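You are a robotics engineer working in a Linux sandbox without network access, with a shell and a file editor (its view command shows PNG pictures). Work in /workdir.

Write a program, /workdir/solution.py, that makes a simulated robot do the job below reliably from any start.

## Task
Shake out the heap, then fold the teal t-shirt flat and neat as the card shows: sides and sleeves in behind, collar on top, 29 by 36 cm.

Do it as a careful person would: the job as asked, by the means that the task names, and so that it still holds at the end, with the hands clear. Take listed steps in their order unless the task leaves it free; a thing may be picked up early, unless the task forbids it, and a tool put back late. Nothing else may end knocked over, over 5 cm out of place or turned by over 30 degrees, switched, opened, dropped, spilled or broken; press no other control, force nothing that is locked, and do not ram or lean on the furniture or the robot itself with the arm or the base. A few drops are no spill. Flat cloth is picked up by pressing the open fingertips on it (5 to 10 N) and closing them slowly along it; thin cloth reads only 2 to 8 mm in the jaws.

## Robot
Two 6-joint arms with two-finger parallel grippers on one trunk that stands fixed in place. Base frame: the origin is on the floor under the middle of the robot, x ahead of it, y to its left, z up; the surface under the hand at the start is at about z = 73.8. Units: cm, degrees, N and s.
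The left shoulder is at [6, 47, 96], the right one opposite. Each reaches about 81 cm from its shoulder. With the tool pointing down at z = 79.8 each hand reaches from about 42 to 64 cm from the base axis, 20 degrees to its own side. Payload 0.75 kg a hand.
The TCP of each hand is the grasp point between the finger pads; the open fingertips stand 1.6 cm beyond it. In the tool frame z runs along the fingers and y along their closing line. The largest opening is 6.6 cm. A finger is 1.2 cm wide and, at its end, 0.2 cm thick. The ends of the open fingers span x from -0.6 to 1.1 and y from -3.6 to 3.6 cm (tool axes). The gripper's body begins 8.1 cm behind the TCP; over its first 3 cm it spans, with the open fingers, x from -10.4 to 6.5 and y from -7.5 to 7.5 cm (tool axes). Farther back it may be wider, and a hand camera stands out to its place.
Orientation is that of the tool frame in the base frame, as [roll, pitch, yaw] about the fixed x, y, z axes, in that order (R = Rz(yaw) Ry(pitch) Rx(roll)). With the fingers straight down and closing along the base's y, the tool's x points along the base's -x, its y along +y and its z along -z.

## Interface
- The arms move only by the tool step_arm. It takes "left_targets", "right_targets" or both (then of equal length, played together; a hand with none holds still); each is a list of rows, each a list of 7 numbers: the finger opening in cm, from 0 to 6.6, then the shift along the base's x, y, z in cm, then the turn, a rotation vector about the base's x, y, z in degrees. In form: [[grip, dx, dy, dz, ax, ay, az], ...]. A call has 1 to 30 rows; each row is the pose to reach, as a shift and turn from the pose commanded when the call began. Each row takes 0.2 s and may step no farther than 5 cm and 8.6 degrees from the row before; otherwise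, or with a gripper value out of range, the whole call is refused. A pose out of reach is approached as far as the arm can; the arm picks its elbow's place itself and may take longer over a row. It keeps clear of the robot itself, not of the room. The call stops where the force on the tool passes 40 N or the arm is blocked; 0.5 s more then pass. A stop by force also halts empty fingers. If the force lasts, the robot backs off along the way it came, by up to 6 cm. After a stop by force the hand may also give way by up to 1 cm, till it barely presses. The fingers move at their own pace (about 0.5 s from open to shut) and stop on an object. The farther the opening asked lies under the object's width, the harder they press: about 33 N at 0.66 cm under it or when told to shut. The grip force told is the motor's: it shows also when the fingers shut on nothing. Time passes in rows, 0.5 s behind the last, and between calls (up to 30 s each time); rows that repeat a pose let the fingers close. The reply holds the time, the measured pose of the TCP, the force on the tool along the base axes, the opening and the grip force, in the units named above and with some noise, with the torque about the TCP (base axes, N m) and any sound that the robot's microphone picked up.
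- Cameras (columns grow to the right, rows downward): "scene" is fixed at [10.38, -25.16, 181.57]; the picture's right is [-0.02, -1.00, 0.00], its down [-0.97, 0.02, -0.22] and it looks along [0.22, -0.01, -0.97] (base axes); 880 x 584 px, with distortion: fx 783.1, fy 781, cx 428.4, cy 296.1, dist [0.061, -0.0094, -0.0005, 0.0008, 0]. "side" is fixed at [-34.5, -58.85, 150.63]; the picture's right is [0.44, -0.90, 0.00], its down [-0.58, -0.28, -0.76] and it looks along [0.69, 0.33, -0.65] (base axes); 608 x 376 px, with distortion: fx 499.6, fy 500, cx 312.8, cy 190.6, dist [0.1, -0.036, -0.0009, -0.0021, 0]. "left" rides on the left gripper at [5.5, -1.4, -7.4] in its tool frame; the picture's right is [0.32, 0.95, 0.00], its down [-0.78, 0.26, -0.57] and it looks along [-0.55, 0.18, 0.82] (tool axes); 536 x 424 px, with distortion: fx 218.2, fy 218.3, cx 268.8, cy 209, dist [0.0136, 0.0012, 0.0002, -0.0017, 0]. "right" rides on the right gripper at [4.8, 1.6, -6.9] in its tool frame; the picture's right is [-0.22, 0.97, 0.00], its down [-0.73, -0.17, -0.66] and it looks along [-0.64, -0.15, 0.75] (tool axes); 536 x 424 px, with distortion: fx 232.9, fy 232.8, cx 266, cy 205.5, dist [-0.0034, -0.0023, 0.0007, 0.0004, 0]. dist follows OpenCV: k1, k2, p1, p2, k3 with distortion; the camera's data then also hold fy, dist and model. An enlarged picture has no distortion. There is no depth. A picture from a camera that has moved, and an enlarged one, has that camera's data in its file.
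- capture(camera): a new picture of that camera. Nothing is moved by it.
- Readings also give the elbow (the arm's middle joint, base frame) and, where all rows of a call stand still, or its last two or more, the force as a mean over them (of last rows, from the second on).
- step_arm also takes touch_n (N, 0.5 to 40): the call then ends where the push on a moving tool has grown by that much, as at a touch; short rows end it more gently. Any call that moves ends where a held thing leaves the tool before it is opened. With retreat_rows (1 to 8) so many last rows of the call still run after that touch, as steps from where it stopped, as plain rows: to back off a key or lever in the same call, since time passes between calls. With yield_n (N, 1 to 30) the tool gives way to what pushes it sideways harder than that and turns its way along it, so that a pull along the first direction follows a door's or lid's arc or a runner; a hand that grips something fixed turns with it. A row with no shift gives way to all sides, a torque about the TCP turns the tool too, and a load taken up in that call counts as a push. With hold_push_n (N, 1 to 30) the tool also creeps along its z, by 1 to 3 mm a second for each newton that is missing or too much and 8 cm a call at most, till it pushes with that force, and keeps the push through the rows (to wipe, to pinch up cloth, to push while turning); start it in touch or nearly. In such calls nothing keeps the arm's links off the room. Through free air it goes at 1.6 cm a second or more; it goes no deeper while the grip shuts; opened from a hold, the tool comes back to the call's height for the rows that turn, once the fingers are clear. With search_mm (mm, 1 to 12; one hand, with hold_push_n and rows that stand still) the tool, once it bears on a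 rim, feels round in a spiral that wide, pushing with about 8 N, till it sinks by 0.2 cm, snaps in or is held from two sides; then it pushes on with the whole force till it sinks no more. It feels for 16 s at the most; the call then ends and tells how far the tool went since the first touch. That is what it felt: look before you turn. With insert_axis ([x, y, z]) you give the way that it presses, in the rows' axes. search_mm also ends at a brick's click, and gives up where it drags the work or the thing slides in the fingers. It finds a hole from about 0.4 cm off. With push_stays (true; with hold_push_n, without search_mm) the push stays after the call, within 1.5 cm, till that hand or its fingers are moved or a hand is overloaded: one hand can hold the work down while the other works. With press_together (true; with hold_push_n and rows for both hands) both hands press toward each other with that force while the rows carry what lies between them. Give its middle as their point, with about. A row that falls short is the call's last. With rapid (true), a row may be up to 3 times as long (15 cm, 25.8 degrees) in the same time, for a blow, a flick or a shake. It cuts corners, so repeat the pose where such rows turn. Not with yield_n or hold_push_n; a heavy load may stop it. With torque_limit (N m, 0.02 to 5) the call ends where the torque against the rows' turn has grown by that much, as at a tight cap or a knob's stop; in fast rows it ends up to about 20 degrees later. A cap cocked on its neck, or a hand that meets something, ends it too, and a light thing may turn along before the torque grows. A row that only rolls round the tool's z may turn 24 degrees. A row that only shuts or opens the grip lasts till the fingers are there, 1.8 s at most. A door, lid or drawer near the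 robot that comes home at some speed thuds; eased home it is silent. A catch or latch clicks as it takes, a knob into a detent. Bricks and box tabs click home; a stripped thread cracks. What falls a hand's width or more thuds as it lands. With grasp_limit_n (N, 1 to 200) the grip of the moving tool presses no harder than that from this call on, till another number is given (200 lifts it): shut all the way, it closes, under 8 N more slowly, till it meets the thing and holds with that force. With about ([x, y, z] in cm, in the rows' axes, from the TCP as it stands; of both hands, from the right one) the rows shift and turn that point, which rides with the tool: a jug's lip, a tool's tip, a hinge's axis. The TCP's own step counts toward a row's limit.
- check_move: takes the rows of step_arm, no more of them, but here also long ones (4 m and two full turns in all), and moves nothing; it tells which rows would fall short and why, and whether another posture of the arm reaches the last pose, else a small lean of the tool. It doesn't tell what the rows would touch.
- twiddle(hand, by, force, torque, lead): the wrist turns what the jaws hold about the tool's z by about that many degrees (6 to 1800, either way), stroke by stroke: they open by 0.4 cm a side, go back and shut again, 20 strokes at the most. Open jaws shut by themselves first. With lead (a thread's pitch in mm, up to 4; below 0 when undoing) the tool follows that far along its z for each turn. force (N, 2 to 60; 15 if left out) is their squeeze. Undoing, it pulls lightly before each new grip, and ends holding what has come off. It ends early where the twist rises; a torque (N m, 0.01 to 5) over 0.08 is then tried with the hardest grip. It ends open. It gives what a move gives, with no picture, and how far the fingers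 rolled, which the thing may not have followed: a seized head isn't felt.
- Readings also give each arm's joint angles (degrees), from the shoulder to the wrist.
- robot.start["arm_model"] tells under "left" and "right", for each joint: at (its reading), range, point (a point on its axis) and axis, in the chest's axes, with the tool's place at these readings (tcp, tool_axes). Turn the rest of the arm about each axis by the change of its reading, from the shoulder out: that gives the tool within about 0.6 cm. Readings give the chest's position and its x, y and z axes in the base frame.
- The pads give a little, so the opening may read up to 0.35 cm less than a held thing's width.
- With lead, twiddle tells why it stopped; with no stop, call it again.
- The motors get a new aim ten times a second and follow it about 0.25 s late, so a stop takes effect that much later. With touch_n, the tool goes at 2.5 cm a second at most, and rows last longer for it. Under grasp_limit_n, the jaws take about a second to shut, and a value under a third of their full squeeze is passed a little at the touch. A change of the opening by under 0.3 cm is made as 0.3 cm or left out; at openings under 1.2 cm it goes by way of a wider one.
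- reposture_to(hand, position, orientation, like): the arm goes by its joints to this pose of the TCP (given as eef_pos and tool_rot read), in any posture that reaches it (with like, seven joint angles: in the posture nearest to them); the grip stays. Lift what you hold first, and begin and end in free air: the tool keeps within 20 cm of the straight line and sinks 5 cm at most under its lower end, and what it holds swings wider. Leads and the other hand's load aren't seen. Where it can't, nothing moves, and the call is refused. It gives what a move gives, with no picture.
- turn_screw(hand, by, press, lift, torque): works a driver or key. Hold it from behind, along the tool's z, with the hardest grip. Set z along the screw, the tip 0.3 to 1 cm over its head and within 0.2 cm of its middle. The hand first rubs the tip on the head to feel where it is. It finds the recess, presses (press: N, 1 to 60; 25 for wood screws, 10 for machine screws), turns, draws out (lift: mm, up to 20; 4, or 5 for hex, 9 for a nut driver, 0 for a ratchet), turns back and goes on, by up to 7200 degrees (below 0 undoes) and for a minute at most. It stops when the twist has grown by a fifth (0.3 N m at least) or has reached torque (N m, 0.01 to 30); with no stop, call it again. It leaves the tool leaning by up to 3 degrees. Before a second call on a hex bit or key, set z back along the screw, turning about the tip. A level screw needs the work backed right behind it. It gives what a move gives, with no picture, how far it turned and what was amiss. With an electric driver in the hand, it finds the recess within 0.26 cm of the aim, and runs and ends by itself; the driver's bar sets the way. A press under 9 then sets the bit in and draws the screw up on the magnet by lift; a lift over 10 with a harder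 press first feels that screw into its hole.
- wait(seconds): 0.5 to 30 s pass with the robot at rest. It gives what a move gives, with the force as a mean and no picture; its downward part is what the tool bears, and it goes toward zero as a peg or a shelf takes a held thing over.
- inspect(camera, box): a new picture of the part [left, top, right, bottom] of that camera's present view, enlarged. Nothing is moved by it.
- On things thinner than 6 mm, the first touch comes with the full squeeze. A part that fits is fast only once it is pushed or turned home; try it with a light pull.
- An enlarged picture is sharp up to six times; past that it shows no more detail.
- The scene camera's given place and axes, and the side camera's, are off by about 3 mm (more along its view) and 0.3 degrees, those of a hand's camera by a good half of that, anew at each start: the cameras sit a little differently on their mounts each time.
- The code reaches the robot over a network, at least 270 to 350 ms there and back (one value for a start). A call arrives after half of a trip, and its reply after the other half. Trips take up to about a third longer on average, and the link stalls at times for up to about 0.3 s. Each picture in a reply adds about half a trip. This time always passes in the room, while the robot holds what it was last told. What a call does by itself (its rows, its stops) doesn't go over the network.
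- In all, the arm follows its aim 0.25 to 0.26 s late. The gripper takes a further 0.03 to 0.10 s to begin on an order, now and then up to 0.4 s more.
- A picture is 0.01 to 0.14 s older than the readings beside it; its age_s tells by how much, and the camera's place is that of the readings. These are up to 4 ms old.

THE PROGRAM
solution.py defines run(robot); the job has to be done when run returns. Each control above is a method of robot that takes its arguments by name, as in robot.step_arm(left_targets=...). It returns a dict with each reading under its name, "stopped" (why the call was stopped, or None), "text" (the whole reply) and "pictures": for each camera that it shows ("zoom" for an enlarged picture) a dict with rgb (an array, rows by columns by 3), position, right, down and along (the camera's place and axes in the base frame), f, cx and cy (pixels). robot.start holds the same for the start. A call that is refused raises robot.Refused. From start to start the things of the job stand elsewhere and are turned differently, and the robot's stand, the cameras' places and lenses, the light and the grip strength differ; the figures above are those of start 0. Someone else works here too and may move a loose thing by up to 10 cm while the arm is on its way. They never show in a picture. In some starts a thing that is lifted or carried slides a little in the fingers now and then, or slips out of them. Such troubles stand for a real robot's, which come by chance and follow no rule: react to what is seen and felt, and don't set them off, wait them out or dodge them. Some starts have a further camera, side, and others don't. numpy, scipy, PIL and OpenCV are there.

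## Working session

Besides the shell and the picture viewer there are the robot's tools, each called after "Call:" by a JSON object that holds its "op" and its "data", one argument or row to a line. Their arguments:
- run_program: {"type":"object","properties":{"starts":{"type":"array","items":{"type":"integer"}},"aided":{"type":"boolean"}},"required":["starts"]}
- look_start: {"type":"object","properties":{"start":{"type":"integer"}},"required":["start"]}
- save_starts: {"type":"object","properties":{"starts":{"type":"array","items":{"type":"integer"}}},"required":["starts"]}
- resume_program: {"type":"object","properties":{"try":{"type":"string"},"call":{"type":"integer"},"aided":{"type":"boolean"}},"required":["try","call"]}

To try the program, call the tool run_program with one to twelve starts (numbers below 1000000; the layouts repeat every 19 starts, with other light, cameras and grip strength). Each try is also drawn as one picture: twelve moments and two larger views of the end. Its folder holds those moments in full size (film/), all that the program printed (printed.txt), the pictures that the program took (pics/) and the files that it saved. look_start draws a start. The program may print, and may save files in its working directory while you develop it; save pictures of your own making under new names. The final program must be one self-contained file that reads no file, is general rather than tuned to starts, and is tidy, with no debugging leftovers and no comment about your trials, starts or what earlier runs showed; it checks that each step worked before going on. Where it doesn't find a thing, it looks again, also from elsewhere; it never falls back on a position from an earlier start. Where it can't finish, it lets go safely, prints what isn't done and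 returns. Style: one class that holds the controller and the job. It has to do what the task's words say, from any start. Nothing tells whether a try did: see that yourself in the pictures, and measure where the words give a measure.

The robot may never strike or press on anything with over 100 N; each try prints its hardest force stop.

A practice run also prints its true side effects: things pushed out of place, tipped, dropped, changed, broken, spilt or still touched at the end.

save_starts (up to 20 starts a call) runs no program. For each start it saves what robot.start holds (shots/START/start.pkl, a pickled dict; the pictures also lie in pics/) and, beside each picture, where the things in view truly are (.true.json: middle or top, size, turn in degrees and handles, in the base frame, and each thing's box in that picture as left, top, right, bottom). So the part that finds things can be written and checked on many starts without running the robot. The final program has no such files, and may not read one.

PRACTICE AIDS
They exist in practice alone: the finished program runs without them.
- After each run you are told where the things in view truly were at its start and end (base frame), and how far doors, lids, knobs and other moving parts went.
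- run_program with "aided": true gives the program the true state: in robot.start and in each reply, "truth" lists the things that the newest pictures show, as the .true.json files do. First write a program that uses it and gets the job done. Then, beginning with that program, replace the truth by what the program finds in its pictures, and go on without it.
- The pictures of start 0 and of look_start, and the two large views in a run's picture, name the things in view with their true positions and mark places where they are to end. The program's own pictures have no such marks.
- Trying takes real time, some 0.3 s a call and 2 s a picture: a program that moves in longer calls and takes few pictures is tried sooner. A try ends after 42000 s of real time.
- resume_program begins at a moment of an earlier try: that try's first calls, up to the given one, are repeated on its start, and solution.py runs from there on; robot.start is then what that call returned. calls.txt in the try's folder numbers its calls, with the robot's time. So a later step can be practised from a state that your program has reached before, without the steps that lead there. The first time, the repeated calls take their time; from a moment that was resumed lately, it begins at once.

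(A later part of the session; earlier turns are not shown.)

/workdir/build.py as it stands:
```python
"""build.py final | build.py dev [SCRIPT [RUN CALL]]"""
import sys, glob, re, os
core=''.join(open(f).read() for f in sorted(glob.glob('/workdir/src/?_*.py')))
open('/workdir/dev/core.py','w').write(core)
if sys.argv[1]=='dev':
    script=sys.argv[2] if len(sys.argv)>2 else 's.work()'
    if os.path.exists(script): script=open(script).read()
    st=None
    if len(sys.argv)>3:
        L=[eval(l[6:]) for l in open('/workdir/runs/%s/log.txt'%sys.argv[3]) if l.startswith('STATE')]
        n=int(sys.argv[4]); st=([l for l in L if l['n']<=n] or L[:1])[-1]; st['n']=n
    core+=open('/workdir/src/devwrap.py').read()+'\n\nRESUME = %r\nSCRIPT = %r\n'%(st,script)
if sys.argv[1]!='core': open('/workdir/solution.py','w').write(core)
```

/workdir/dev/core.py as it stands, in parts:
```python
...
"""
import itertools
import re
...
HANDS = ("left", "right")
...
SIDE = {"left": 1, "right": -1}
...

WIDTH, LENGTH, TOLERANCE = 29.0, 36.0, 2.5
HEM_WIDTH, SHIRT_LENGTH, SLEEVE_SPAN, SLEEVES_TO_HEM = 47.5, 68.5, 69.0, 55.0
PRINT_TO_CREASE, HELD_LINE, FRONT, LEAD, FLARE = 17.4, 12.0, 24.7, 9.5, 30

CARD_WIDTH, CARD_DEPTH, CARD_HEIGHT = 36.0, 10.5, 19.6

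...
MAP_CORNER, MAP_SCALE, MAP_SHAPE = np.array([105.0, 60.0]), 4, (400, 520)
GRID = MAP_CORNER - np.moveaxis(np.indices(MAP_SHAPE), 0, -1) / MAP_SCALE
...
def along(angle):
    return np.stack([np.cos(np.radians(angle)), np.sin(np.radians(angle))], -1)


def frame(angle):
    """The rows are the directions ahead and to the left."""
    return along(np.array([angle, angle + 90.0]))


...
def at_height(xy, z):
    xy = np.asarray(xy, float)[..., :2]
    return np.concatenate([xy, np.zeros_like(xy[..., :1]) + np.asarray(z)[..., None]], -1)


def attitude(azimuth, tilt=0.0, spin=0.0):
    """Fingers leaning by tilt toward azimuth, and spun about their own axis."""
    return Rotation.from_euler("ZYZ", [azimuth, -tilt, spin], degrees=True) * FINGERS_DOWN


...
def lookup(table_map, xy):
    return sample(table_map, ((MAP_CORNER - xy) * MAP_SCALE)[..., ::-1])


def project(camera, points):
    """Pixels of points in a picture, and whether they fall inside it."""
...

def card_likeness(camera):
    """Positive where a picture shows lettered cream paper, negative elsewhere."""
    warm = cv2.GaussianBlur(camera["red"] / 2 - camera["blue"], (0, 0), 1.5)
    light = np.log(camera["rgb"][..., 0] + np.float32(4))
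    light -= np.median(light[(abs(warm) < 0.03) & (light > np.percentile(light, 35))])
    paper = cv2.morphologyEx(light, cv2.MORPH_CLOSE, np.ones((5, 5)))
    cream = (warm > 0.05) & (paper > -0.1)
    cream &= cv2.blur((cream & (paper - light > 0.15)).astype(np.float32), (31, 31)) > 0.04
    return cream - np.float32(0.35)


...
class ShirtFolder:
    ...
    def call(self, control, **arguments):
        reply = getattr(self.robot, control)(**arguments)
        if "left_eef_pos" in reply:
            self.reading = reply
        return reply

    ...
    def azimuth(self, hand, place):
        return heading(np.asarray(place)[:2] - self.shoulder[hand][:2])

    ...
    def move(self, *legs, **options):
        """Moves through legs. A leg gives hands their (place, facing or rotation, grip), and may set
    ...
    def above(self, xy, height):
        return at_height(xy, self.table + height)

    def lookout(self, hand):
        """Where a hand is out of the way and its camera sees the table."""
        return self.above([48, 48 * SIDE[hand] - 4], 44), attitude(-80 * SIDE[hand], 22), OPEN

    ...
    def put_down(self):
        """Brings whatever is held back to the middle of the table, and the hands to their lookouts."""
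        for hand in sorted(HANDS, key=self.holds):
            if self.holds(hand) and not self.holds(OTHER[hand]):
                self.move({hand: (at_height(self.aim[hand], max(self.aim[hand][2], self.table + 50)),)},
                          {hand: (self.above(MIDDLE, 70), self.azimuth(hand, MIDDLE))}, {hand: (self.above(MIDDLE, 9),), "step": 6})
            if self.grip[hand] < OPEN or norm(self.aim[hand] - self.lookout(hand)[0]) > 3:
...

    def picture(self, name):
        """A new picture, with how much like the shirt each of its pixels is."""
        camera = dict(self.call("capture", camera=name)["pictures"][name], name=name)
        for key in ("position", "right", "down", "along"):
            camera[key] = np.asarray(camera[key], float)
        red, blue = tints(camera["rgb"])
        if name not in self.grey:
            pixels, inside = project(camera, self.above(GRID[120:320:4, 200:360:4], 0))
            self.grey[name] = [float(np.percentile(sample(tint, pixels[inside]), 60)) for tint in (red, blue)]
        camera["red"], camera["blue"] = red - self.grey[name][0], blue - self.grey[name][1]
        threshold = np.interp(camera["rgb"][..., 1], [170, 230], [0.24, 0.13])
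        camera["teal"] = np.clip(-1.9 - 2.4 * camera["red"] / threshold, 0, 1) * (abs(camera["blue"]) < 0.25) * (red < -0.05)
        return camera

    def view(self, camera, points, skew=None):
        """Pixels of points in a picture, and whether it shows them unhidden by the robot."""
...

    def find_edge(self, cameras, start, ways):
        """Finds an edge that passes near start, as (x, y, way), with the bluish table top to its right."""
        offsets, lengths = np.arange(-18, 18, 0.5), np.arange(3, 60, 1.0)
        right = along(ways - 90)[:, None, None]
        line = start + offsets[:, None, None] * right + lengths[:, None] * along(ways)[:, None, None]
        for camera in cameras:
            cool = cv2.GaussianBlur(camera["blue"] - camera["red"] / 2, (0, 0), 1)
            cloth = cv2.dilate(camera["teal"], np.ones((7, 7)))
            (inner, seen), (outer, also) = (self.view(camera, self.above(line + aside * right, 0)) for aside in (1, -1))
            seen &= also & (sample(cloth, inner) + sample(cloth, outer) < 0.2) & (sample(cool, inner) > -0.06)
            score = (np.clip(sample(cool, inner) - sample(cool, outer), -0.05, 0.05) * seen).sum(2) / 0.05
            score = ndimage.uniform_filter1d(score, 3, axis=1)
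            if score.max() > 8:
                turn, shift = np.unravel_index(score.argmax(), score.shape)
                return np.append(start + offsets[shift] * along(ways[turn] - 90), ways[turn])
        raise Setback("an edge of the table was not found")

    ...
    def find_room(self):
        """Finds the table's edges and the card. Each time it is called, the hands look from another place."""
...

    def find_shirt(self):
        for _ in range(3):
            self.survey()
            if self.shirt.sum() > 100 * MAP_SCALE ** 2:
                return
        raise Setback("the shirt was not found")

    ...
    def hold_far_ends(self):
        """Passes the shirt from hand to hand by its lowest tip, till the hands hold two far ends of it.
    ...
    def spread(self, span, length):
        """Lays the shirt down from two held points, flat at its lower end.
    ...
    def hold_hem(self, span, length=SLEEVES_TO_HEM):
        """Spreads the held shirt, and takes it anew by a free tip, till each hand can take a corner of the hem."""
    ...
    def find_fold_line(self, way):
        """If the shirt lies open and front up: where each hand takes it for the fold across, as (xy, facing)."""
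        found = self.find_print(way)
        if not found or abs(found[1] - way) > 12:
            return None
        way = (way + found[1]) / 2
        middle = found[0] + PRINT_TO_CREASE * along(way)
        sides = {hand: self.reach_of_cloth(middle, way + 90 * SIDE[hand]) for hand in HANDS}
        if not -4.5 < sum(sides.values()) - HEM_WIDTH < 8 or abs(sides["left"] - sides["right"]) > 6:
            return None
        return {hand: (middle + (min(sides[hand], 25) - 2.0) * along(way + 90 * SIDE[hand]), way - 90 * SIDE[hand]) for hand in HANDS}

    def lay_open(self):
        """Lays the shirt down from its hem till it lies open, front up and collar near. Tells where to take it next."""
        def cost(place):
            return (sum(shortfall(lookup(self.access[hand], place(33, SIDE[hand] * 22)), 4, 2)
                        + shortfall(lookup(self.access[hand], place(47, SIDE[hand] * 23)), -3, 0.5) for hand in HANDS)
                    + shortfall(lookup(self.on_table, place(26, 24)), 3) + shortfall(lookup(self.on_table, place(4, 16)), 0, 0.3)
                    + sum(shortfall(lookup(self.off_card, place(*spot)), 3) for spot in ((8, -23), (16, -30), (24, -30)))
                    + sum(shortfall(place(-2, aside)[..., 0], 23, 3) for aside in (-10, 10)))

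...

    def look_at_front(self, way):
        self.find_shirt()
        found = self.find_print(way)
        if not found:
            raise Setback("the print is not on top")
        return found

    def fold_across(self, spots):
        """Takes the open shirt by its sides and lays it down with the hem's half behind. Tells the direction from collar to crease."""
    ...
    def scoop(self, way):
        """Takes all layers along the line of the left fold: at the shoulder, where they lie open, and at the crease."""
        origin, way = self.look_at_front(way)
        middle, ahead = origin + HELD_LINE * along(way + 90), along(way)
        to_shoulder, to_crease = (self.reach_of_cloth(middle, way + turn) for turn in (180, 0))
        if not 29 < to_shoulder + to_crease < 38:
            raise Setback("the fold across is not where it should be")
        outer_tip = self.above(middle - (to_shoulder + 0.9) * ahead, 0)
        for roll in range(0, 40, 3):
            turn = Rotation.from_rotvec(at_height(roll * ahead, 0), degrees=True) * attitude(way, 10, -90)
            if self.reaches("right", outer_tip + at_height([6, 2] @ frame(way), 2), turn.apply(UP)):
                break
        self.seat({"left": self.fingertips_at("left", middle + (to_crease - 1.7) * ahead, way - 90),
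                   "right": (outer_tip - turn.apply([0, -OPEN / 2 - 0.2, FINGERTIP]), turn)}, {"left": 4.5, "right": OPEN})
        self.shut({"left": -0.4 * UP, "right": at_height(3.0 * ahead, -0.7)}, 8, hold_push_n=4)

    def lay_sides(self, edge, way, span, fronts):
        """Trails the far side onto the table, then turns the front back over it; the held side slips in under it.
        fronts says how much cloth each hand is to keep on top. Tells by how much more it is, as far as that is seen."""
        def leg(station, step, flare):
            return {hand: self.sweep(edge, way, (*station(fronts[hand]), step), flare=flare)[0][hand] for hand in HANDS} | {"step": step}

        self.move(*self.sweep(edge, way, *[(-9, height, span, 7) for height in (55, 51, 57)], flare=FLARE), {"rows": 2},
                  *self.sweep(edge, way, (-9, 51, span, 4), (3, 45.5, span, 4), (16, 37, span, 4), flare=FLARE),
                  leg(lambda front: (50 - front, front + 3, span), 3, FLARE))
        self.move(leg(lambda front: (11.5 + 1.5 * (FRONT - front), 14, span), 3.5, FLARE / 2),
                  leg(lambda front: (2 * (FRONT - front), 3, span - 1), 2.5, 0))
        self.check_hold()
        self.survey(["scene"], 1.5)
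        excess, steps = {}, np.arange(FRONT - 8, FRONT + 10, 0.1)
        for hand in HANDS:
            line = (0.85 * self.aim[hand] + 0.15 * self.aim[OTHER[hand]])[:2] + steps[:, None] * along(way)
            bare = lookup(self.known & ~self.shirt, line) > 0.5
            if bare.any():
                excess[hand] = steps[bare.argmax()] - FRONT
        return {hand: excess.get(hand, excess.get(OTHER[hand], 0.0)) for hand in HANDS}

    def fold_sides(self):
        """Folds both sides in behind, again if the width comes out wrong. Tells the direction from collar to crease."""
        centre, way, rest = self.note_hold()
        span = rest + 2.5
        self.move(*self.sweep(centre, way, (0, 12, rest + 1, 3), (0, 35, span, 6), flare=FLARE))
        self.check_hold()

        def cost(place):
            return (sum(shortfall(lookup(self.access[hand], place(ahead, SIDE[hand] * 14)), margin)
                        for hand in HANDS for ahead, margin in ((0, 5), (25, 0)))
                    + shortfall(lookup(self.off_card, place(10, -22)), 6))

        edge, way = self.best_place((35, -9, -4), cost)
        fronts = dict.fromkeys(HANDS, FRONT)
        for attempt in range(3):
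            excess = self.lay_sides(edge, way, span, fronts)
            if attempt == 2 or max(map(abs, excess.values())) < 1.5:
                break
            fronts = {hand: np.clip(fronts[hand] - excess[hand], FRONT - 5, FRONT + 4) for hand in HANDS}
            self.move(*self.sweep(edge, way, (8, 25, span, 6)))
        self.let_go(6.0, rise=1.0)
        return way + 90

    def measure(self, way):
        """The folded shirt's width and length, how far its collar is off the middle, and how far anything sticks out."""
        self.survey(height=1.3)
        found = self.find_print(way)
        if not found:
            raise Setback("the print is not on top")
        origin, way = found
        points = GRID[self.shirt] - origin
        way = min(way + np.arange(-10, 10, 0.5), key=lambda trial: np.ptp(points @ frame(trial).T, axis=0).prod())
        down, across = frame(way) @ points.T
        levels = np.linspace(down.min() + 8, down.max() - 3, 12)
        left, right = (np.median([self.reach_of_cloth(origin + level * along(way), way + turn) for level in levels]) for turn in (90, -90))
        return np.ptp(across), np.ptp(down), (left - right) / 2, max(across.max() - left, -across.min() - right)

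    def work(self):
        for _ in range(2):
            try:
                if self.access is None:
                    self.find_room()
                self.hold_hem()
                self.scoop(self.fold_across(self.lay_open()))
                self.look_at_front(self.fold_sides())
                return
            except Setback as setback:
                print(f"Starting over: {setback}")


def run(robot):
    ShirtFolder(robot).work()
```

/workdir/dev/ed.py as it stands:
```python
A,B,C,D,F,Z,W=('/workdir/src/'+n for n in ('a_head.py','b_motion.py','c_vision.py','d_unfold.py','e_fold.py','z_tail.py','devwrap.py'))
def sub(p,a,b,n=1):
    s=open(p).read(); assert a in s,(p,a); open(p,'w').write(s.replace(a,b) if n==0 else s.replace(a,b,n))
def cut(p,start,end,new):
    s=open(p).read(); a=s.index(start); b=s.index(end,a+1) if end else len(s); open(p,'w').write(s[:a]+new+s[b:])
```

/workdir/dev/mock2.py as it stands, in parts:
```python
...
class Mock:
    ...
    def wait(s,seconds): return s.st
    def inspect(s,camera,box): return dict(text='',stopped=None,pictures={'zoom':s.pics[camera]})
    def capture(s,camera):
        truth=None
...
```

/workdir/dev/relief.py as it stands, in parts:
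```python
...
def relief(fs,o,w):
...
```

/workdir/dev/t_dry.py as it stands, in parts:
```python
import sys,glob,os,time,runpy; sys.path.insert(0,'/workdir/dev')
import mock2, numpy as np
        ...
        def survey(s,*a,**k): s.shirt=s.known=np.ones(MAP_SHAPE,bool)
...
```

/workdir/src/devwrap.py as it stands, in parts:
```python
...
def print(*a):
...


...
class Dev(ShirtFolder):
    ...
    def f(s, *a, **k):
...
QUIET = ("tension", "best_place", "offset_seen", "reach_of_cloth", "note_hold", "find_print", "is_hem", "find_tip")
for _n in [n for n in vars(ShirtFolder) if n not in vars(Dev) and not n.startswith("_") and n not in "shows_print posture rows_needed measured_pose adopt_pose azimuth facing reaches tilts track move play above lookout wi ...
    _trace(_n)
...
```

View /workdir/view/a.png

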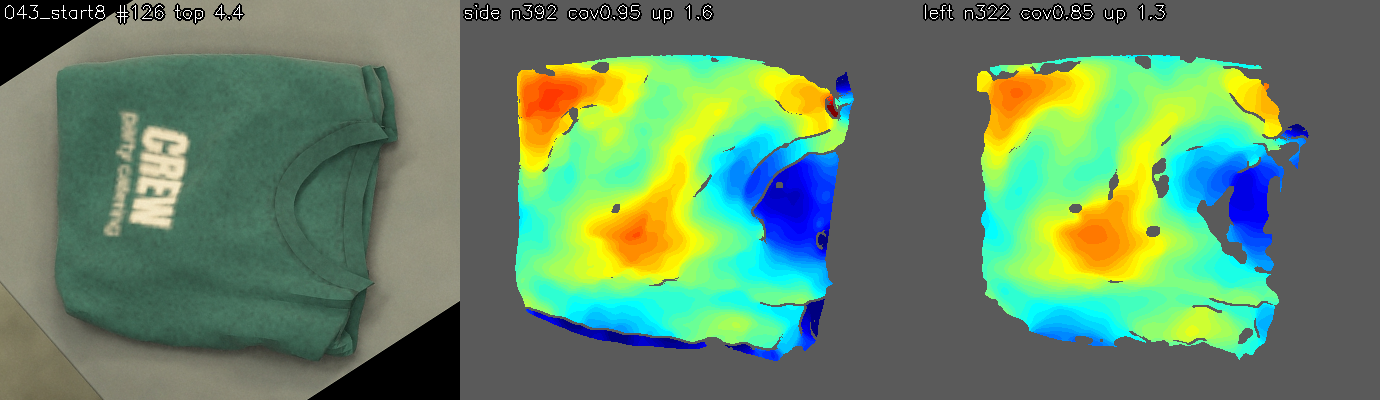

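```bash
cd /workdir; cat dev/t_dry.py; python3 - <<'EOF'
import sys; sys.path.insert(0,'/workdir/dev')
from ed import *
sub(A,'def card_likeness','''def weave(camera, points):
    """The fine grain that a picture shows on a millimetre grid of points."""
    light = np.log(cv2.remap(camera["rgb"][..., 1], project(camera, points)[0].astype(np.float32), None, cv2.INTER_CUBIC) + np.float32(4))
    grain = cv2.GaussianBlur(light, (0, 0), 1) - cv2.GaussianBlur(light, (0, 0), 3.5)
    return grain / np.sqrt(cv2.GaussianBlur(grain * grain, (0, 0), 5) + 1e-6)


def turned_to_match(camera, fixed, points, cloth):
    """The camera, turned so that it agrees with a fixed one about the cloth that lies near a grid of points."""
    patches, searched = np.pad(weave(fixed, points), 15), np.pad(weave(camera, points), 85)
    matches = []
    for row, column in 15 * np.argwhere(cloth[::15, ::15]):
        _, likeness, _, best = cv2.minMaxLoc(cv2.matchTemplate(
            searched[row:row + 171, column:column + 171], patches[row:row + 31, column:column + 31], cv2.TM_CCORR_NORMED))
        if likeness > 0.5:
            matches.append((points[row, column], points[row, column] + at_height(best[::-1], 70) / 10 - 7))
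    if len(matches) < 10:
        return camera
    places, found = np.swapaxes(matches, 0, 1)
    first, second = places - fixed["position"], found - camera["position"]

    def misfit(skew):
        rays = Rotation.from_rotvec(skew).apply(second)
        miss = (camera["position"] + rays * second[:, 2:] / rays[:, 2:] - places) @ [1, 1j, 0]
        heights = miss / ((first / first[:, 2:] - rays / rays[:, 2:]) @ [1, 1j, 0])
        return np.append(heights.imag, 0.02 * heights.real)

    skew = np.zeros(3)
    for scale in (1.2, 0.4, 0.1):
        skew = optimize.least_squares(misfit, skew, loss="cauchy", f_scale=scale, x_scale=0.02).x
    return camera | {axis: Rotation.from_rotvec(skew).apply(camera[axis]) for axis in ("right", "down", "along")}


def card_likeness''')
sub(C,'''    def picture(self, name):
        """A new picture, with how much like the shirt each of its pixels is."""
        camera = dict(self.call("capture", camera=name)["pictures"][name], name=name)
        for key in ("position", "right", "down", "along"):
            camera[key] = np.asarray(camera[key], float)
''','''    def picture(self, name, box=None):
        """A new picture, or an enlarged part of it, with how much like the shirt each of its pixels is."""
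        reply = self.call("inspect", camera=name, box=box) if box else self.call("capture", camera=name)
        camera = dict(reply["pictures"]["zoom" if box else name], name=name)
        for key in ("position", "right", "down", "along"):
            camera[key] = np.asarray(camera[key], float)
''')
sub(C,'''    def find_edge(self''','''    def relief(self):
        """How far the folded shirt's top stands up over its usual level, from its weave as two cameras see it."""
        def enlarged(name):
            camera = self.picture(name)
            pixels = self.view(camera, self.above(GRID[self.shirt], 2))[0]
            box = np.clip([pixels.min(0) - 12, pixels.max(0) + 12], 0, camera["rgb"].shape[1::-1])
            return self.picture(name, [int(limit) for limit in box.flat])

        centre = GRID[self.shirt].mean(0)
        grid = centre + np.moveaxis(np.mgrid[-21:21:0.1, -23:23:0.1], 0, -1)
        cloth, levels = lookup(self.shirt, grid) > 0.5, np.arange(-0.5, 7, 0.1)
        fixed, facing = enlarged("scene"), self.azimuth("left", centre)
        for back, height, tilt in ((26, 44, 17), (16, 40, 8), (22, 34, 18)):
            self.move({"left": (self.above(centre - back * along(facing), height), attitude(facing, tilt))}, {"rows": 2})
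            camera = turned_to_match(enlarged("left"), fixed, self.above(grid, 2.5), cloth)
            likeness = np.array([cv2.GaussianBlur(weave(fixed, self.above(grid, level)) * weave(camera, self.above(grid, level)), (0, 0), 6)
                                 for level in levels])
            heights = levels[likeness.argmax(0)]
            sure = cloth & (likeness.max(0) > 0.3) & (ndimage.morphological_gradient(heights, 3) < 0.35)
            labels = ndimage.label(sure)[0]
            sure &= np.bincount(labels.flat)[labels] > 700
            if sure.sum() > 0.6 * cloth.sum():
                return np.percentile(heights[sure], 99.7) - np.median(heights[sure])
        return None

    def find_edge(self''')
sub(D,'''        return {hand: (middle + (min(sides[hand], 25) - 2.0) * along(way + 90 * SIDE[hand]), way - 90 * SIDE[hand]) for hand in HANDS}''',
'''        return {hand: (middle + SIDE[hand] * np.array([-0.5, min(sides[hand], 25) - 2.0]) @ frame(way), way - 90 * SIDE[hand]) for hand in HANDS}''')
sub(A,'17.4, 12.0, 24.7, 9.5, 30','17.4, 11.7, 24.2, 9.5, 24')
sub(F,'fronts = dict.fromkeys(HANDS, FRONT)','fronts = {"left": FRONT + 1.0, "right": FRONT - 0.3}')
sub(F,'''        self.move(leg(lambda front: (11.5 + 1.5 * (FRONT - front), 14, span), 3.5, FLARE / 2),
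                  leg(lambda front: (2 * (FRONT - front), 3, span - 1), 2.5, 0))''','''        self.move(leg(lambda front: (48.5 - 1.5 * front, 14, span), 3.5, FLARE / 2),
                  leg(lambda front: (49.4 - 2 * front, 3, span - 1), 2.5, 0))''')
sub(F,'if not 29 < to_shoulder + to_crease < 38:','if not 30.5 < to_shoulder + to_crease < 37:')
sub(F,'max(map(abs, excess.values())) < 1.5','max(map(abs, excess.values())) < 2.2')
cut(F,'    def measure(self',None,'''    def measure(self, way):
        """The folded shirt's width and length, how far its collar is off the middle, and how far anything sticks out."""
        origin, way = self.look_at_front(way, 1.3)
        points = GRID[self.shirt] - origin + COLLAR_TO_PRINT * along(way)
        way = min(way + np.arange(-12, 12, 0.5), key=lambda trial: np.ptp(points @ frame(trial).T, axis=0).prod())
        down, across = frame(way) @ points.T
        sticking_out = 0
        for outward, aside in ((down, across), (-down, across), (across, down), (-across, down)):
            strips = np.round(aside - aside.min()).astype(int)
            edge = ndimage.maximum(outward, strips, np.unique(strips))
            sticking_out = max(sticking_out, np.max(edge) - np.percentile(edge, 70))
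        return np.ptp(across), np.ptp(down), (across.max() + across.min()) / 2, sticking_out

    def faults(self, way):
        """What is amiss with the folded shirt, by the measures on the card."""
        width, length, off_middle, sticking_out = self.measure(way)
        standing_up = self.relief()
        self.move({"left": self.lookout("left")})
        if standing_up is None:
            print("The shirt's flatness could not be measured.")
        checks = ((abs(width - WIDTH) > TOLERANCE - 0.3, f"it is {width:.1f} cm wide"),
                  (abs(length - LENGTH) > TOLERANCE - 0.3, f"it is {length:.1f} cm long"),
                  (abs(off_middle) > 2.0, f"its collar is {abs(off_middle):.1f} cm off the middle"),
                  (sticking_out > STICKS_OUT, f"a part sticks out by {sticking_out:.1f} cm"),
                  ((standing_up or 0) > STANDS_UP, "a part stands up"))
        return [fault for amiss, fault in checks if amiss]

''')
sub(F,'''    def look_at_front(self, way):
        self.find_shirt()''','''    def look_at_front(self, way, height=0.6):
        self.find_shirt(height)''')
sub(D,'''    def find_shirt(self):
        for _ in range(3):
            self.survey()''','''    def find_shirt(self, height=0.6):
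        for _ in range(3):
            self.survey(height=height)''')
sub(A,'WIDTH, LENGTH, TOLERANCE = 29.0, 36.0, 2.5','WIDTH, LENGTH, TOLERANCE, STICKS_OUT, STANDS_UP = 29.0, 36.0, 2.5, 1.5, 1.9')
sub(A,'SLEEVES_TO_HEM = 47.5, 68.5, 69.0, 55.0','SLEEVES_TO_HEM, COLLAR_TO_PRINT = 47.5, 68.5, 69.0, 55.0, 18.0')
sub(A,'CARD_WIDTH, CARD_DEPTH','LAST_START = 1200.0\n\nCARD_WIDTH, CARD_DEPTH')
open(Z,'w').write('''    def work(self):
        """Shakes out and folds the shirt, and begins anew as long as a step fails or the result misses the card's measures."""
        while True:
            try:
                self.put_down()
                if self.access is None:
                    self.find_room()
                self.hold_hem(self.hold_far_ends())
                self.scoop(self.fold_across(self.lay_open()))
                faults = self.faults(self.fold_sides())
                if not faults:
                    print("The shirt is folded as the card shows.")
                    return
                trouble = "the shirt is folded, but " + " and ".join(faults)
            except (Setback, self.robot.Refused) as setback:
                trouble = f"the shirt is not folded: {setback}"
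            if self.reading["clock"] > LAST_START:
                break
            print(f"Beginning anew, as {trouble}.")
        for _ in range(3):
            with contextlib.suppress(Setback, self.robot.Refused):
                self.put_down()
        print(f"Not done: {trouble}.")


def run(robot):
    ShirtFolder(robot).work()
''')
sub(A,'import itertools','import contextlib\nimport itertools')
EOF
python3 build.py core
```

```text
import sys,glob,os,time,runpy; sys.path.insert(0,'/workdir/dev')
import mock2, numpy as np
os.makedirs('/tmp/mock',exist_ok=True); os.chdir('/tmp/mock'); os.system('rm -f *')
G=runpy.run_path('/workdir/solution.py'); globals().update({k:v for k,v in G.items() if k[0]!='_' and k!='print'})
ROOMS={1:((47,-2),(53.6,-35,35)),13:((40,-.5),(44.3,-44.4,35)),15:((37,0),(32.3,-45,45)),5:((49,.5),(43.6,-36.9,44)),9:((46,-1),(31.8,-36.9,68.6)),35:((43,1.5),(56.8,-40,26)),0:((39,2),(47,-46,40))}
for k,(edge,card) in ROOMS.items():
    class T(Dev):
        def best_place(s,*a):
            s.bp=super().best_place(*a); out.append((s.bp[0].tolist(),float(s.bp[1]))); return s.bp
        def survey(s,*a,**k): s.shirt=s.known=np.ones(MAP_SHAPE,bool)
        def rim_spot(s,hand,xy): return xy-[0,2]
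        def offset_seen(s,hand,xy): return np.zeros(2)
        def find_print(s,way):
            s.k+=1
            return None if s.k==1 else (s.bp[0]+(19 if s.k<4 else -16)*along(s.bp[1]),s.bp[1])
        def reach_of_cloth(s,start,way):
            d=abs(wrap(way-s.bp[1])); return (16.5 if s.k<5 else 12) if d<10 else 17 if d>170 else 24
    out=[]; s=T(mock2.Mock('0')); s.k=0; p0=[18,0]+edge[1]*along(edge[0]-90); s.edges,s.card=[np.append(p0+d,edge[0]-a) for d,a in ((0,0),(67*along(edge[0]),90),(68*along(edge[0]-90),180))],np.array(card); s.map_table(); s.move(*s.withdraw())
    s.look_closely('right',np.array([40,10.])); s.move(*s.withdraw()); s.look_closely('left',np.array([31,-12.])); s.move(*s.withdraw())
    s.find_tip=lambda h: s.aim[OTHER[h]][:2]-[27,0]; s.inside=lambda t:t; s.picture=lambda n:dict(s.robot.pics['scene'],teal=np.ones((999,999)),**{k:np.array(s.robot.pics['scene'][k]) for k in ('position','right','down','along')})
    s.pinch({'right':(np.array([36,-12.]),45.)})
    for h,L in (('right',45),('left',75),('right',75)): s.dangle(h); out.append((s.aim[h]-[0,0,s.table]).round().tolist()); s.take_lowest(h,L)
    s.put_down()
    s.pinch_both({'left':np.array([70,33.]),'right':np.array([40,-20.])})
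    way,ends=s.spread(72); out.append([e.tolist() for e in ends.values()])
    s.pinch_both({'left':np.array([40,5.]),'right':ends['right']})
    s.change_hands(); s.spread(69)
    s.pinch_both({h:s.bp[0]+[2,21.5*SIDE[h]]@frame(s.bp[1]) for h in HANDS})
    s.scoop(s.fold_across(s.lay_open())); s.k+=1; s.fold_sides()
    print(k,out,round(s.reading['clock']))
```

```bash
cd /workdir; python3 - <<'EOF'
import sys; sys.path.insert(0,'/workdir/dev')
from ed import *
sub(Z,'''                self.put_down()
                if self.access is None:
                    self.find_room()
''','''                if self.access is None:
                    self.find_room()
                self.put_down()
''')
sub('dev/mock2.py',"    def inspect(s,camera,box): return dict(text='',stopped=None,pictures={'zoom':s.pics[camera]})","    def inspect(s,camera,box):\n        s.pics['zoom']=s.pics[camera]; return s.capture('zoom')")
T='dev/t_dry.py'
sub(T,'s.spread(72)','s.spread(62,55)'); sub(T,'s.spread(69)','s.spread(58,55)')
sub(T,"def survey(s,*a,**k): s.shirt=s.known=np.ones(MAP_SHAPE,bool)","def survey(s,*a,**k): s.shirt=s.known=s.lettering=np.ones(MAP_SHAPE,bool)")
sub(T,"return None if s.k==1 else (s.bp[0]+(19 if s.k<4 else -16)*along(s.bp[1]),s.bp[1])","return (s.bp[0]+(19 if s.k<2 else -16.5)*along(s.bp[1]),s.bp[1])")
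sub(T,"(16.5 if s.k<5 else 12)","16.5")
EOF
cat > dev/s1.py <<'EOF'
print("END", s.faults(86.))
EOF
python3 build.py dev dev/s1.py 043_start8 116; time python3 dev/mock2.py 043_start8 116; grep "^<" /tmp/mock/log.txt; python3 dev/t_dry.py
```

```text
END []
< find_print [[46.07, -3.86], 81.0]
< measure [30.06, 34.42, 0.55, 1.41]
< relief 1.4
< faults []
real	0m1.996s
user	0m2.130s
sys	0m0.156s
Traceback (most recent call last):
  File "/workdir/dev/t_dry.py", line 27, in <module>
    s.change_hands(); s.spread(58,55)
    ~~~~~~~~~~~~~~^^
  File "/workdir/solution.py", line 1174, in f
    out = getattr(ShirtFolder, name)(s, *a, **k)
  File "/workdir/solution.py", line 877, in change_hands
    self.pinch_both({hand: self.rim_spot(hand, xy + [0, 2], 1.2) for hand, xy in spots.items()})
                           ~~~~~~~~~~~~~^^^^^^^^^^^^^^^^^^^^^^^^
TypeError: T.rim_spot() takes 3 positional arguments but 4 were given
```

```bash
cd /workdir; sed -i 's/def rim_spot(s,hand,xy):/def rim_spot(s,hand,xy,d=0):/' dev/t_dry.py; python3 dev/t_dry.py; cat st.sh lg.sh; cat dev/at.py
```

```text
1 [[34.0, -9.0, 82.0], [34.0, 9.0, 82.0], [34.0, -9.0, 82.0], ([37.0, -5.0], -4.0), [[69.5, 29.25], [67.75, -24.0]], ([37.0, -5.0], -4.0), ([26.0, -5.0], 6.0), ([64.0, 1.0], 16.0), ([35.0, -9.0], -4.0)] 384
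13 [[34.0, -9.0, 82.0], [36.0, 7.0, 80.0], [34.0, -9.0, 82.0], ([38.0, -10.0], -6.0), [[68.0, 24.5], [63.5, -40.75]], ([38.0, -10.0], -6.0), ([27.0, -10.0], 8.0), ([65.0, -2.0], 18.0), ([35.0, -9.0], -4.0)] 383
15 [[34.0, -9.0, 82.0], [36.0, 6.0, 79.0], [34.0, -9.0, 82.0], ([39.0, -12.0], -4.0), [[67.75, 23.75], [66.25, -40.0]], ([39.0, -12.0], -4.0), ([27.0, -10.0], 8.0), ([65.0, -3.0], 18.0), ([35.0, -9.0], -4.0)] 384
5 [[34.0, -9.0, 82.0], [34.0, 8.0, 82.0], [34.0, -9.0, 82.0], ([38.0, -7.0], -2.0), [[69.25, 28.25], [70.0, -33.75]], ([38.0, -7.0], -2.0), ([27.0, -9.0], 8.0), ([65.0, -1.0], 16.0), ([35.0, -8.0], -4.0)] 383
9 [[34.0, -9.0, 82.0], [34.0, 9.0, 82.0], [34.0, -9.0, 82.0], ([39.0, -4.0], -6.0), [[69.75, 30.0], [66.0, -36.5]], ([39.0, -4.0], -6.0), ([27.0, -10.0], 8.0), ([65.0, 0.0], 16.0), ([35.0, -9.0], -4.0)] 383
35 [[34.0, -9.0, 82.0], [37.0, 7.0, 79.0], [34.0, -9.0, 82.0], ([40.0, -9.0], -6.0), [[68.5, 26.0], [69.5, -29.25]], ([40.0, -9.0], -6.0), ([27.0, -10.0], 8.0), ([65.0, -3.0], 18.0), ([35.0, -9.0], -4.0)] 384
0 [[34.0, -9.0, 82.0], [38.0, 5.0, 78.0], [34.0, -9.0, 82.0], ([40.0, -12.0], -6.0), [[67.75, 23.75], [66.5, -41.75]], ([40.0, -12.0], -6.0), ([27.0, -10.0], 8.0), ([65.0, -4.0], 20.0), ([35.0, -11.0], -2.0)] 385
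#!/bin/bash
# stage summary
for r in $(ls -d runs/$1_* | sort -t t -k3 -n); do echo -n "${r##*start}: "; awk '/^#/{split($1,a,"#"); n=a[2]} /^> (take_heap|spread|change_hands|lay_open|fold_across|scoop|fold_sides|look_closely|hang_out)/{printf "%s@%s ", substr($2,1,6), n} /^< (dangle|hang_out|is_hem)/{printf "[%s] ", $3} /^SET/{printf "SET "} /^END/{printf "END "}' $r/log.txt; echo; done
#!/bin/bash
grep -v -e STATE -e '^  File' -e '^    ' runs/$1/log.txt | cut -c1-${2:-200}
"""at.py RUNNO PATTERN COLS WIDTH [starts]: the last survey image before each log line that matches"""
import sys,glob,re,os,cv2,numpy as np
ims=[]; cols,w=int(sys.argv[3]),int(sys.argv[4])
for P in sorted(glob.glob('/workdir/runs/%s_*/'%sys.argv[1]),key=lambda p:int(p.split('start')[-1][:-1])):
    k=P.split('start')[-1][:-1]
    if len(sys.argv)>5 and k not in sys.argv[5:]: continue
    last=None
    for l in open(P+'log.txt'):
        if l.startswith('STATE'): n=int(re.match(r"STATE {'n': (\d+)",l)[1])
        elif re.match(sys.argv[2],l) and n!=last:
            last=n; im=cv2.imread(P+'dbg_%03d.jpg'%n)[60:350,50:450]; im=cv2.resize(im,(w,int(w*290/400)),interpolation=cv2.INTER_AREA)
            cv2.putText(im,'%s@%d'%(k,n),(3,14),0,.5,(0,0,0),3); cv2.putText(im,'%s@%d'%(k,n),(3,14),0,.5,(0,255,255),1); ims.append(im)
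while len(ims)%cols: ims.append(ims[0]*0)
cv2.imwrite('/workdir/view/a.png',np.vstack([np.hstack(ims[i:i+cols]) for i in range(0,len(ims),cols)]))
```

```bash
cd /workdir; ls -d runs/03[0-5]_* | tr '\n' ' '; python3 - <<'EOF'
import sys; sys.path.insert(0,'/workdir/dev')
from ed import *
sub(D,'place(33, SIDE[hand] * 22)), 4, 2)','place(35, SIDE[hand] * 22)), 3.5, 2)')
sub(W,'rim_spot inside','lay_sides_ rim_spot inside')
EOF
cat > dev/s_full.py <<'EOF'
s.find_room()
while True:
    try:
        s.put_down(); s.hold_hem(s.hold_far_ends()); s.scoop(s.fold_across(s.lay_open())); f = s.faults(s.fold_sides())
        print("END", f, round(s.truth["top_z"] - s.table, 1), round(s.reading["clock"]))
        break
    except Setback as e:
        import traceback
        print("SET", round(s.reading["clock"]), str(e)[:70], [f.name for f in traceback.extract_tb(e.__traceback__) if f.name not in ("f", "move", "play", "check_hold")][1:])
        s.survey(["scene"])
        if s.reading["clock"] > 150:
            s.put_down()
            break
EOF
python3 build.py dev dev/s_full.py; cp -r src src_044
```

```text
runs/030_start0 runs/031_start0 runs/032_start0 runs/033_start0 runs/033_start1 runs/033_start12 runs/033_start13 runs/033_start15 runs/033_start2 runs/033_start3 runs/033_start35 runs/033_start37 runs/033_start5 runs/033_start7 runs/033_start9 runs/034_start15 runs/035_start0 runs/035_start1 runs/035_start10 runs/035_start11 runs/035_start13 runs/035_start2 runs/035_start35 runs/035_start37 runs/035_start4 runs/035_start6 runs/035_start8 runs/035_start9 
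```

Call:
{"op": "run_program", "data": {
  "starts": [1,9,10,14,17,22,24,26,31,34,19,16],
  "aided": true
}}

```text
start 1: the program ran to its end; ended at 276 s after 126 calls; force stops 0; side effects: none; picture: runs/044_start1/film.png
truly, at the start (base frame, cm): teal t-shirt middle [34.7, -4.2, 79.2], its own corners (two of the hem, then the upper outer ends) [[31.3, 4.3, 74.0], [31.9, 1.3, 73.9], [24.9, -1.8, 76.4], [26.2, -2.0, 73.9]], the middle of its top edge [36.2, -6.9, 82.5], 10% lying open
truly, at the end (base frame, cm): teal t-shirt middle [45.4, -5.9, 78.1], its own corners (two of the hem, then the upper outer ends) [[58.2, 2.9, 74.0], [44.9, -9.7, 74.0], [50.4, -12.2, 82.0], [52.3, -0.8, 78.1]], the middle of its top edge [40.8, -0.7, 80.0], 13% lying open; folding card middle [43.0, -51.7, 83.6], turned -145.0 degrees
SET 261 the hem's corners did not come free ['hold_hem']

start 9: the program ran to its end; ended at 381 s after 170 calls; force stops 0; side effects: none; picture: runs/044_start9/film.png
truly, at the start (base frame, cm): teal t-shirt middle [34.4, -8.9, 77.6], its own corners (two of the hem, then the upper outer ends) [[41.6, -14.9, 73.6], [32.3, -9.5, 73.4], [48.9, -5.5, 74.4], [35.1, -18.0, 73.3]], the middle of its top edge [28.8, 1.1, 73.7], 12% lying open; folding card middle [32.5, -56.7, 83.0], turned -112.0 degrees
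truly, at the end (base frame, cm): teal t-shirt middle [45.8, -7.8, 74.8], its own corners (two of the hem, then the upper outer ends) [[44.3, -20.3, 73.4], [46.8, -15.7, 74.5], [51.7, -9.5, 74.8], [40.2, -15.7, 73.3]], the middle of its top edge [45.1, -26.5, 73.7], 27% lying open; folding card middle [32.5, -56.7, 83.0], turned -112.0 degrees
END ['a part stands up'] 5.0 381

start 10: the program ran to its end; ended at 165 s after 75 calls; force stops 0; side effects: none; picture: runs/044_start10/film.png
truly, at the start (base frame, cm): teal t-shirt middle [35.3, -8.6, 78.9], its own corners (two of the hem, then the upper outer ends) [[42.1, -15.1, 74.9], [33.2, -9.0, 74.7], [50.0, -6.3, 75.7], [35.4, -17.7, 74.7]], the middle of its top edge [30.4, 1.7, 75.0], 12% lying open
truly, at the end (base frame, cm): teal t-shirt middle [70.6, -9.7, 76.4], its own corners (two of the hem, then the upper outer ends) [[74.2, -39.9, 76.3], [72.0, -29.5, 74.7], [71.8, 21.3, 74.7], [68.3, -27.3, 74.7]], the middle of its top edge [72.6, 9.2, 74.7], 25% lying open; folding card middle [34.8, -60.6, 84.4], turned -155.0 degrees
SET 163 the hem's corners did not come free ['hold_hem']

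start 14: the program ran to its end; ended at 358 s after 151 calls; force stops 0; side effects: none; picture: runs/044_start14/film.png
truly, at the start (base frame, cm): teal t-shirt middle [38.4, -1.0, 78.5], its own corners (two of the hem, then the upper outer ends) [[30.8, 4.6, 74.5], [40.4, -0.3, 74.3], [24.0, -5.0, 75.3], [37.2, 8.0, 74.2]], the middle of its top edge [44.4, -10.7, 74.6], 12% lying open
truly, at the end (base frame, cm): teal t-shirt middle [38.4, -3.5, 75.4], its own corners (two of the hem, then the upper outer ends) [[33.9, -11.4, 74.9], [36.1, -17.2, 74.3], [41.6, -9.7, 75.6], [32.0, -11.4, 74.2]], the middle of its top edge [38.7, -22.6, 74.3], 29% lying open; folding card middle [43.4, -61.9, 83.9], turned -129.0 degrees
END ['a part sticks out by 1.5 cm'] 4.0 358

start 17: the program ran to its end; ended at 289 s after 144 calls; force stops 0; side effects: none; picture: runs/044_start17/film.png
truly, at the start (base frame, cm): teal t-shirt middle [35.0, -5.5, 77.9], its own corners (two of the hem, then the upper outer ends) [[42.6, -10.9, 73.9], [32.9, -6.2, 73.7], [49.2, -1.1, 74.7], [36.3, -14.5, 73.6]], the middle of its top edge [28.7, 4.1, 74.0], 12% lying open; folding card middle [37.4, -53.2, 83.3], turned -144.0 degrees
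truly, at the end (base frame, cm): teal t-shirt middle [39.6, -3.6, 75.0], its own corners (two of the hem, then the upper outer ends) [[28.1, 8.7, 74.0], [47.4, 11.2, 73.7], [46.4, -11.8, 75.6], [35.0, -14.5, 73.6]], the middle of its top edge [36.1, -26.9, 73.7], 32% lying open; folding card middle [37.4, -53.2, 83.3], turned -144.0 degrees
END ['it is 44.7 cm long', 'its collar is 3.7 cm off the middle', 'a part sticks out by 2.6 cm', 'a part stands up'] 6.1 289

start 22: the program ran to its end; ended at 368 s after 157 calls; force stops 0; side effects: none; picture: runs/044_start22/film.png
truly, at the start (base frame, cm): teal t-shirt middle [38.3, -3.2, 79.4], its own corners (two of the hem, then the upper outer ends) [[31.3, 3.0, 75.4], [40.4, -2.7, 75.1], [23.7, -6.1, 76.1], [37.9, 5.9, 75.1]], the middle of its top edge [43.6, -13.3, 75.4], 12% lying open
truly, at the end (base frame, cm): teal t-shirt middle [43.2, -4.4, 76.4], its own corners (two of the hem, then the upper outer ends) [[40.8, -16.6, 75.2], [42.6, -14.8, 75.9], [45.8, -11.5, 75.7], [36.8, -11.1, 75.1]], the middle of its top edge [42.0, -22.5, 75.3], 29% lying open; folding card middle [36.0, -61.6, 84.8], turned -149.0 degrees
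END ['its collar is 2.1 cm off the middle', 'a part stands up'] 4.3 368

start 24: the program ran to its end; ended at 284 s after 136 calls; force stops 0; side effects: none; picture: runs/044_start24/film.png
truly, at the start (base frame, cm): teal t-shirt middle [39.4, -5.8, 79.1], its own corners (two of the hem, then the upper outer ends) [[43.0, -14.2, 73.9], [42.3, -11.2, 73.9], [49.2, -7.9, 76.3], [47.9, -7.7, 73.9]], the middle of its top edge [37.8, -3.1, 82.5], 10% lying open
truly, at the end (base frame, cm): teal t-shirt middle [73.3, -14.2, 75.4], its own corners (two of the hem, then the upper outer ends) [[59.4, -14.7, 74.1], [71.4, -18.7, 77.8], [75.5, -39.5, 73.9], [68.4, 24.4, 73.9]], the middle of its top edge [69.1, -6.0, 75.0], 27% lying open; folding card middle [36.3, -55.1, 83.6], turned -136.0 degrees
SET 282 the hem's corners did not come free ['hold_hem']

start 26: the program ran to its end; ended at 324 s after 161 calls; force stops 0; side effects: none; picture: runs/044_start26/film.png
truly, at the start (base frame, cm): teal t-shirt middle [35.7, -4.6, 79.0], its own corners (two of the hem, then the upper outer ends) [[32.8, 4.1, 73.8], [33.2, 1.0, 73.7], [26.1, -1.7, 76.2], [27.4, -1.9, 73.7]], the middle of its top edge [37.1, -7.4, 82.3], 10% lying open; folding card middle [41.0, -55.3, 83.4], turned -135.0 degrees
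truly, at the end (base frame, cm): teal t-shirt middle [72.9, -9.8, 75.6], its own corners (two of the hem, then the upper outer ends) [[73.2, 21.7, 73.8], [68.9, 13.0, 73.8], [72.1, -13.6, 75.3], [74.5, -20.1, 73.7]], the middle of its top edge [70.9, -26.5, 76.2], 29% lying open; folding card middle [41.0, -55.3, 83.4], turned -135.0 degrees
SET 322 the hem's corners did not come free ['lay_open', 'hold_hem']

start 31: the program ran to its end; ended at 450 s after 219 calls; force stops 0; side effects: none; picture: runs/044_start31/film.png
truly, at the start (base frame, cm): teal t-shirt middle [37.6, -0.5, 78.3], its own corners (two of the hem, then the upper outer ends) [[29.9, 4.9, 74.3], [39.6, 0.2, 74.1], [23.4, -5.0, 75.1], [36.1, 8.5, 74.0]], the middle of its top edge [44.0, -9.9, 74.4], 12% lying open
truly, at the end (base frame, cm): teal t-shirt middle [73.5, 2.1, 76.1], its own corners (two of the hem, then the upper outer ends) [[68.5, -24.0, 74.1], [69.0, -28.3, 74.1], [65.9, 6.6, 74.0], [68.4, 12.7, 74.9]], the middle of its top edge [76.4, 27.7, 75.4], 28% lying open; folding card middle [43.3, -54.5, 83.7], turned -144.0 degrees
SET 102 the hem's corners did not come free ['hold_hem']
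SET 448 the hem's corners did not come free ['lay_open', 'hold_hem']

start 34: the program ran to its end; ended at 296 s after 137 calls; force stops 0; side effects: none; picture: runs/044_start34/film.png
truly, at the start (base frame, cm): teal t-shirt middle [36.5, -8.1, 78.7], its own corners (two of the hem, then the upper outer ends) [[30.1, -1.2, 74.7], [38.7, -7.8, 74.5], [21.7, -9.6, 75.5], [36.9, 1.0, 74.5]], the middle of its top edge [40.8, -18.6, 74.8], 12% lying open; folding card middle [24.7, -63.3, 84.2], turned -135.0 degrees
truly, at the end (base frame, cm): teal t-shirt middle [41.1, -1.9, 75.9], its own corners (two of the hem, then the upper outer ends) [[32.7, 3.6, 74.5], [42.1, 5.9, 75.3], [43.8, -14.1, 75.0], [34.4, -12.2, 74.9]], the middle of its top edge [42.1, -25.3, 74.5], 32% lying open
END ['it is 41.0 cm long', 'a part stands up'] 6.2 296

start 19: the program ran to its end; ended at 223 s after 106 calls; force stops 0; side effects: none; picture: runs/044_start19/film.png
truly, at the start (base frame, cm): teal t-shirt middle [35.5, -13.3, 77.5], its own corners (two of the hem, then the upper outer ends) [[42.1, -20.0, 73.5], [33.3, -13.7, 73.3], [50.2, -11.4, 74.3], [35.3, -22.4, 73.2]], the middle of its top edge [30.8, -2.9, 73.6], 12% lying open; folding card middle [37.9, -62.9, 82.9], turned -141.0 degrees
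truly, at the end (base frame, cm): teal t-shirt middle [72.3, -8.0, 74.4], its own corners (two of the hem, then the upper outer ends) [[57.3, -24.8, 73.9], [65.5, -45.9, 73.7], [70.3, -14.5, 73.2], [84.5, 13.1, 73.2]], the middle of its top edge [77.4, 16.7, 75.4], 33% lying open; folding card middle [37.9, -62.9, 82.9], turned -141.0 degrees
SET 118 the hem's corners did not come free ['hold_hem']
SET 221 the hem's corners did not come free ['hold_hem']

start 16: the program ran to its end; ended at 296 s after 139 calls; force stops 0; side effects: none; picture: runs/044_start16/film.png
truly, at the start (base frame, cm): teal t-shirt middle [38.8, -6.5, 77.5], its own corners (two of the hem, then the upper outer ends) [[31.6, -0.4, 73.5], [40.9, -5.9, 73.3], [24.2, -9.6, 74.3], [38.2, 2.6, 73.3]], the middle of its top edge [44.2, -16.5, 73.6], 12% lying open; folding card middle [43.4, -54.9, 83.0], turned -156.0 degrees
truly, at the end (base frame, cm): teal t-shirt middle [43.3, -5.1, 74.6], its own corners (two of the hem, then the upper outer ends) [[39.1, -14.4, 73.6], [35.9, -16.8, 73.5], [47.3, -10.2, 74.2], [38.2, -14.9, 73.2]], the middle of its top edge [37.8, -23.1, 73.3], 28% lying open; folding card middle [43.4, -54.9, 83.0], turned -156.0 degrees
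END ['a part sticks out by 1.9 cm'] 4.3 296
```

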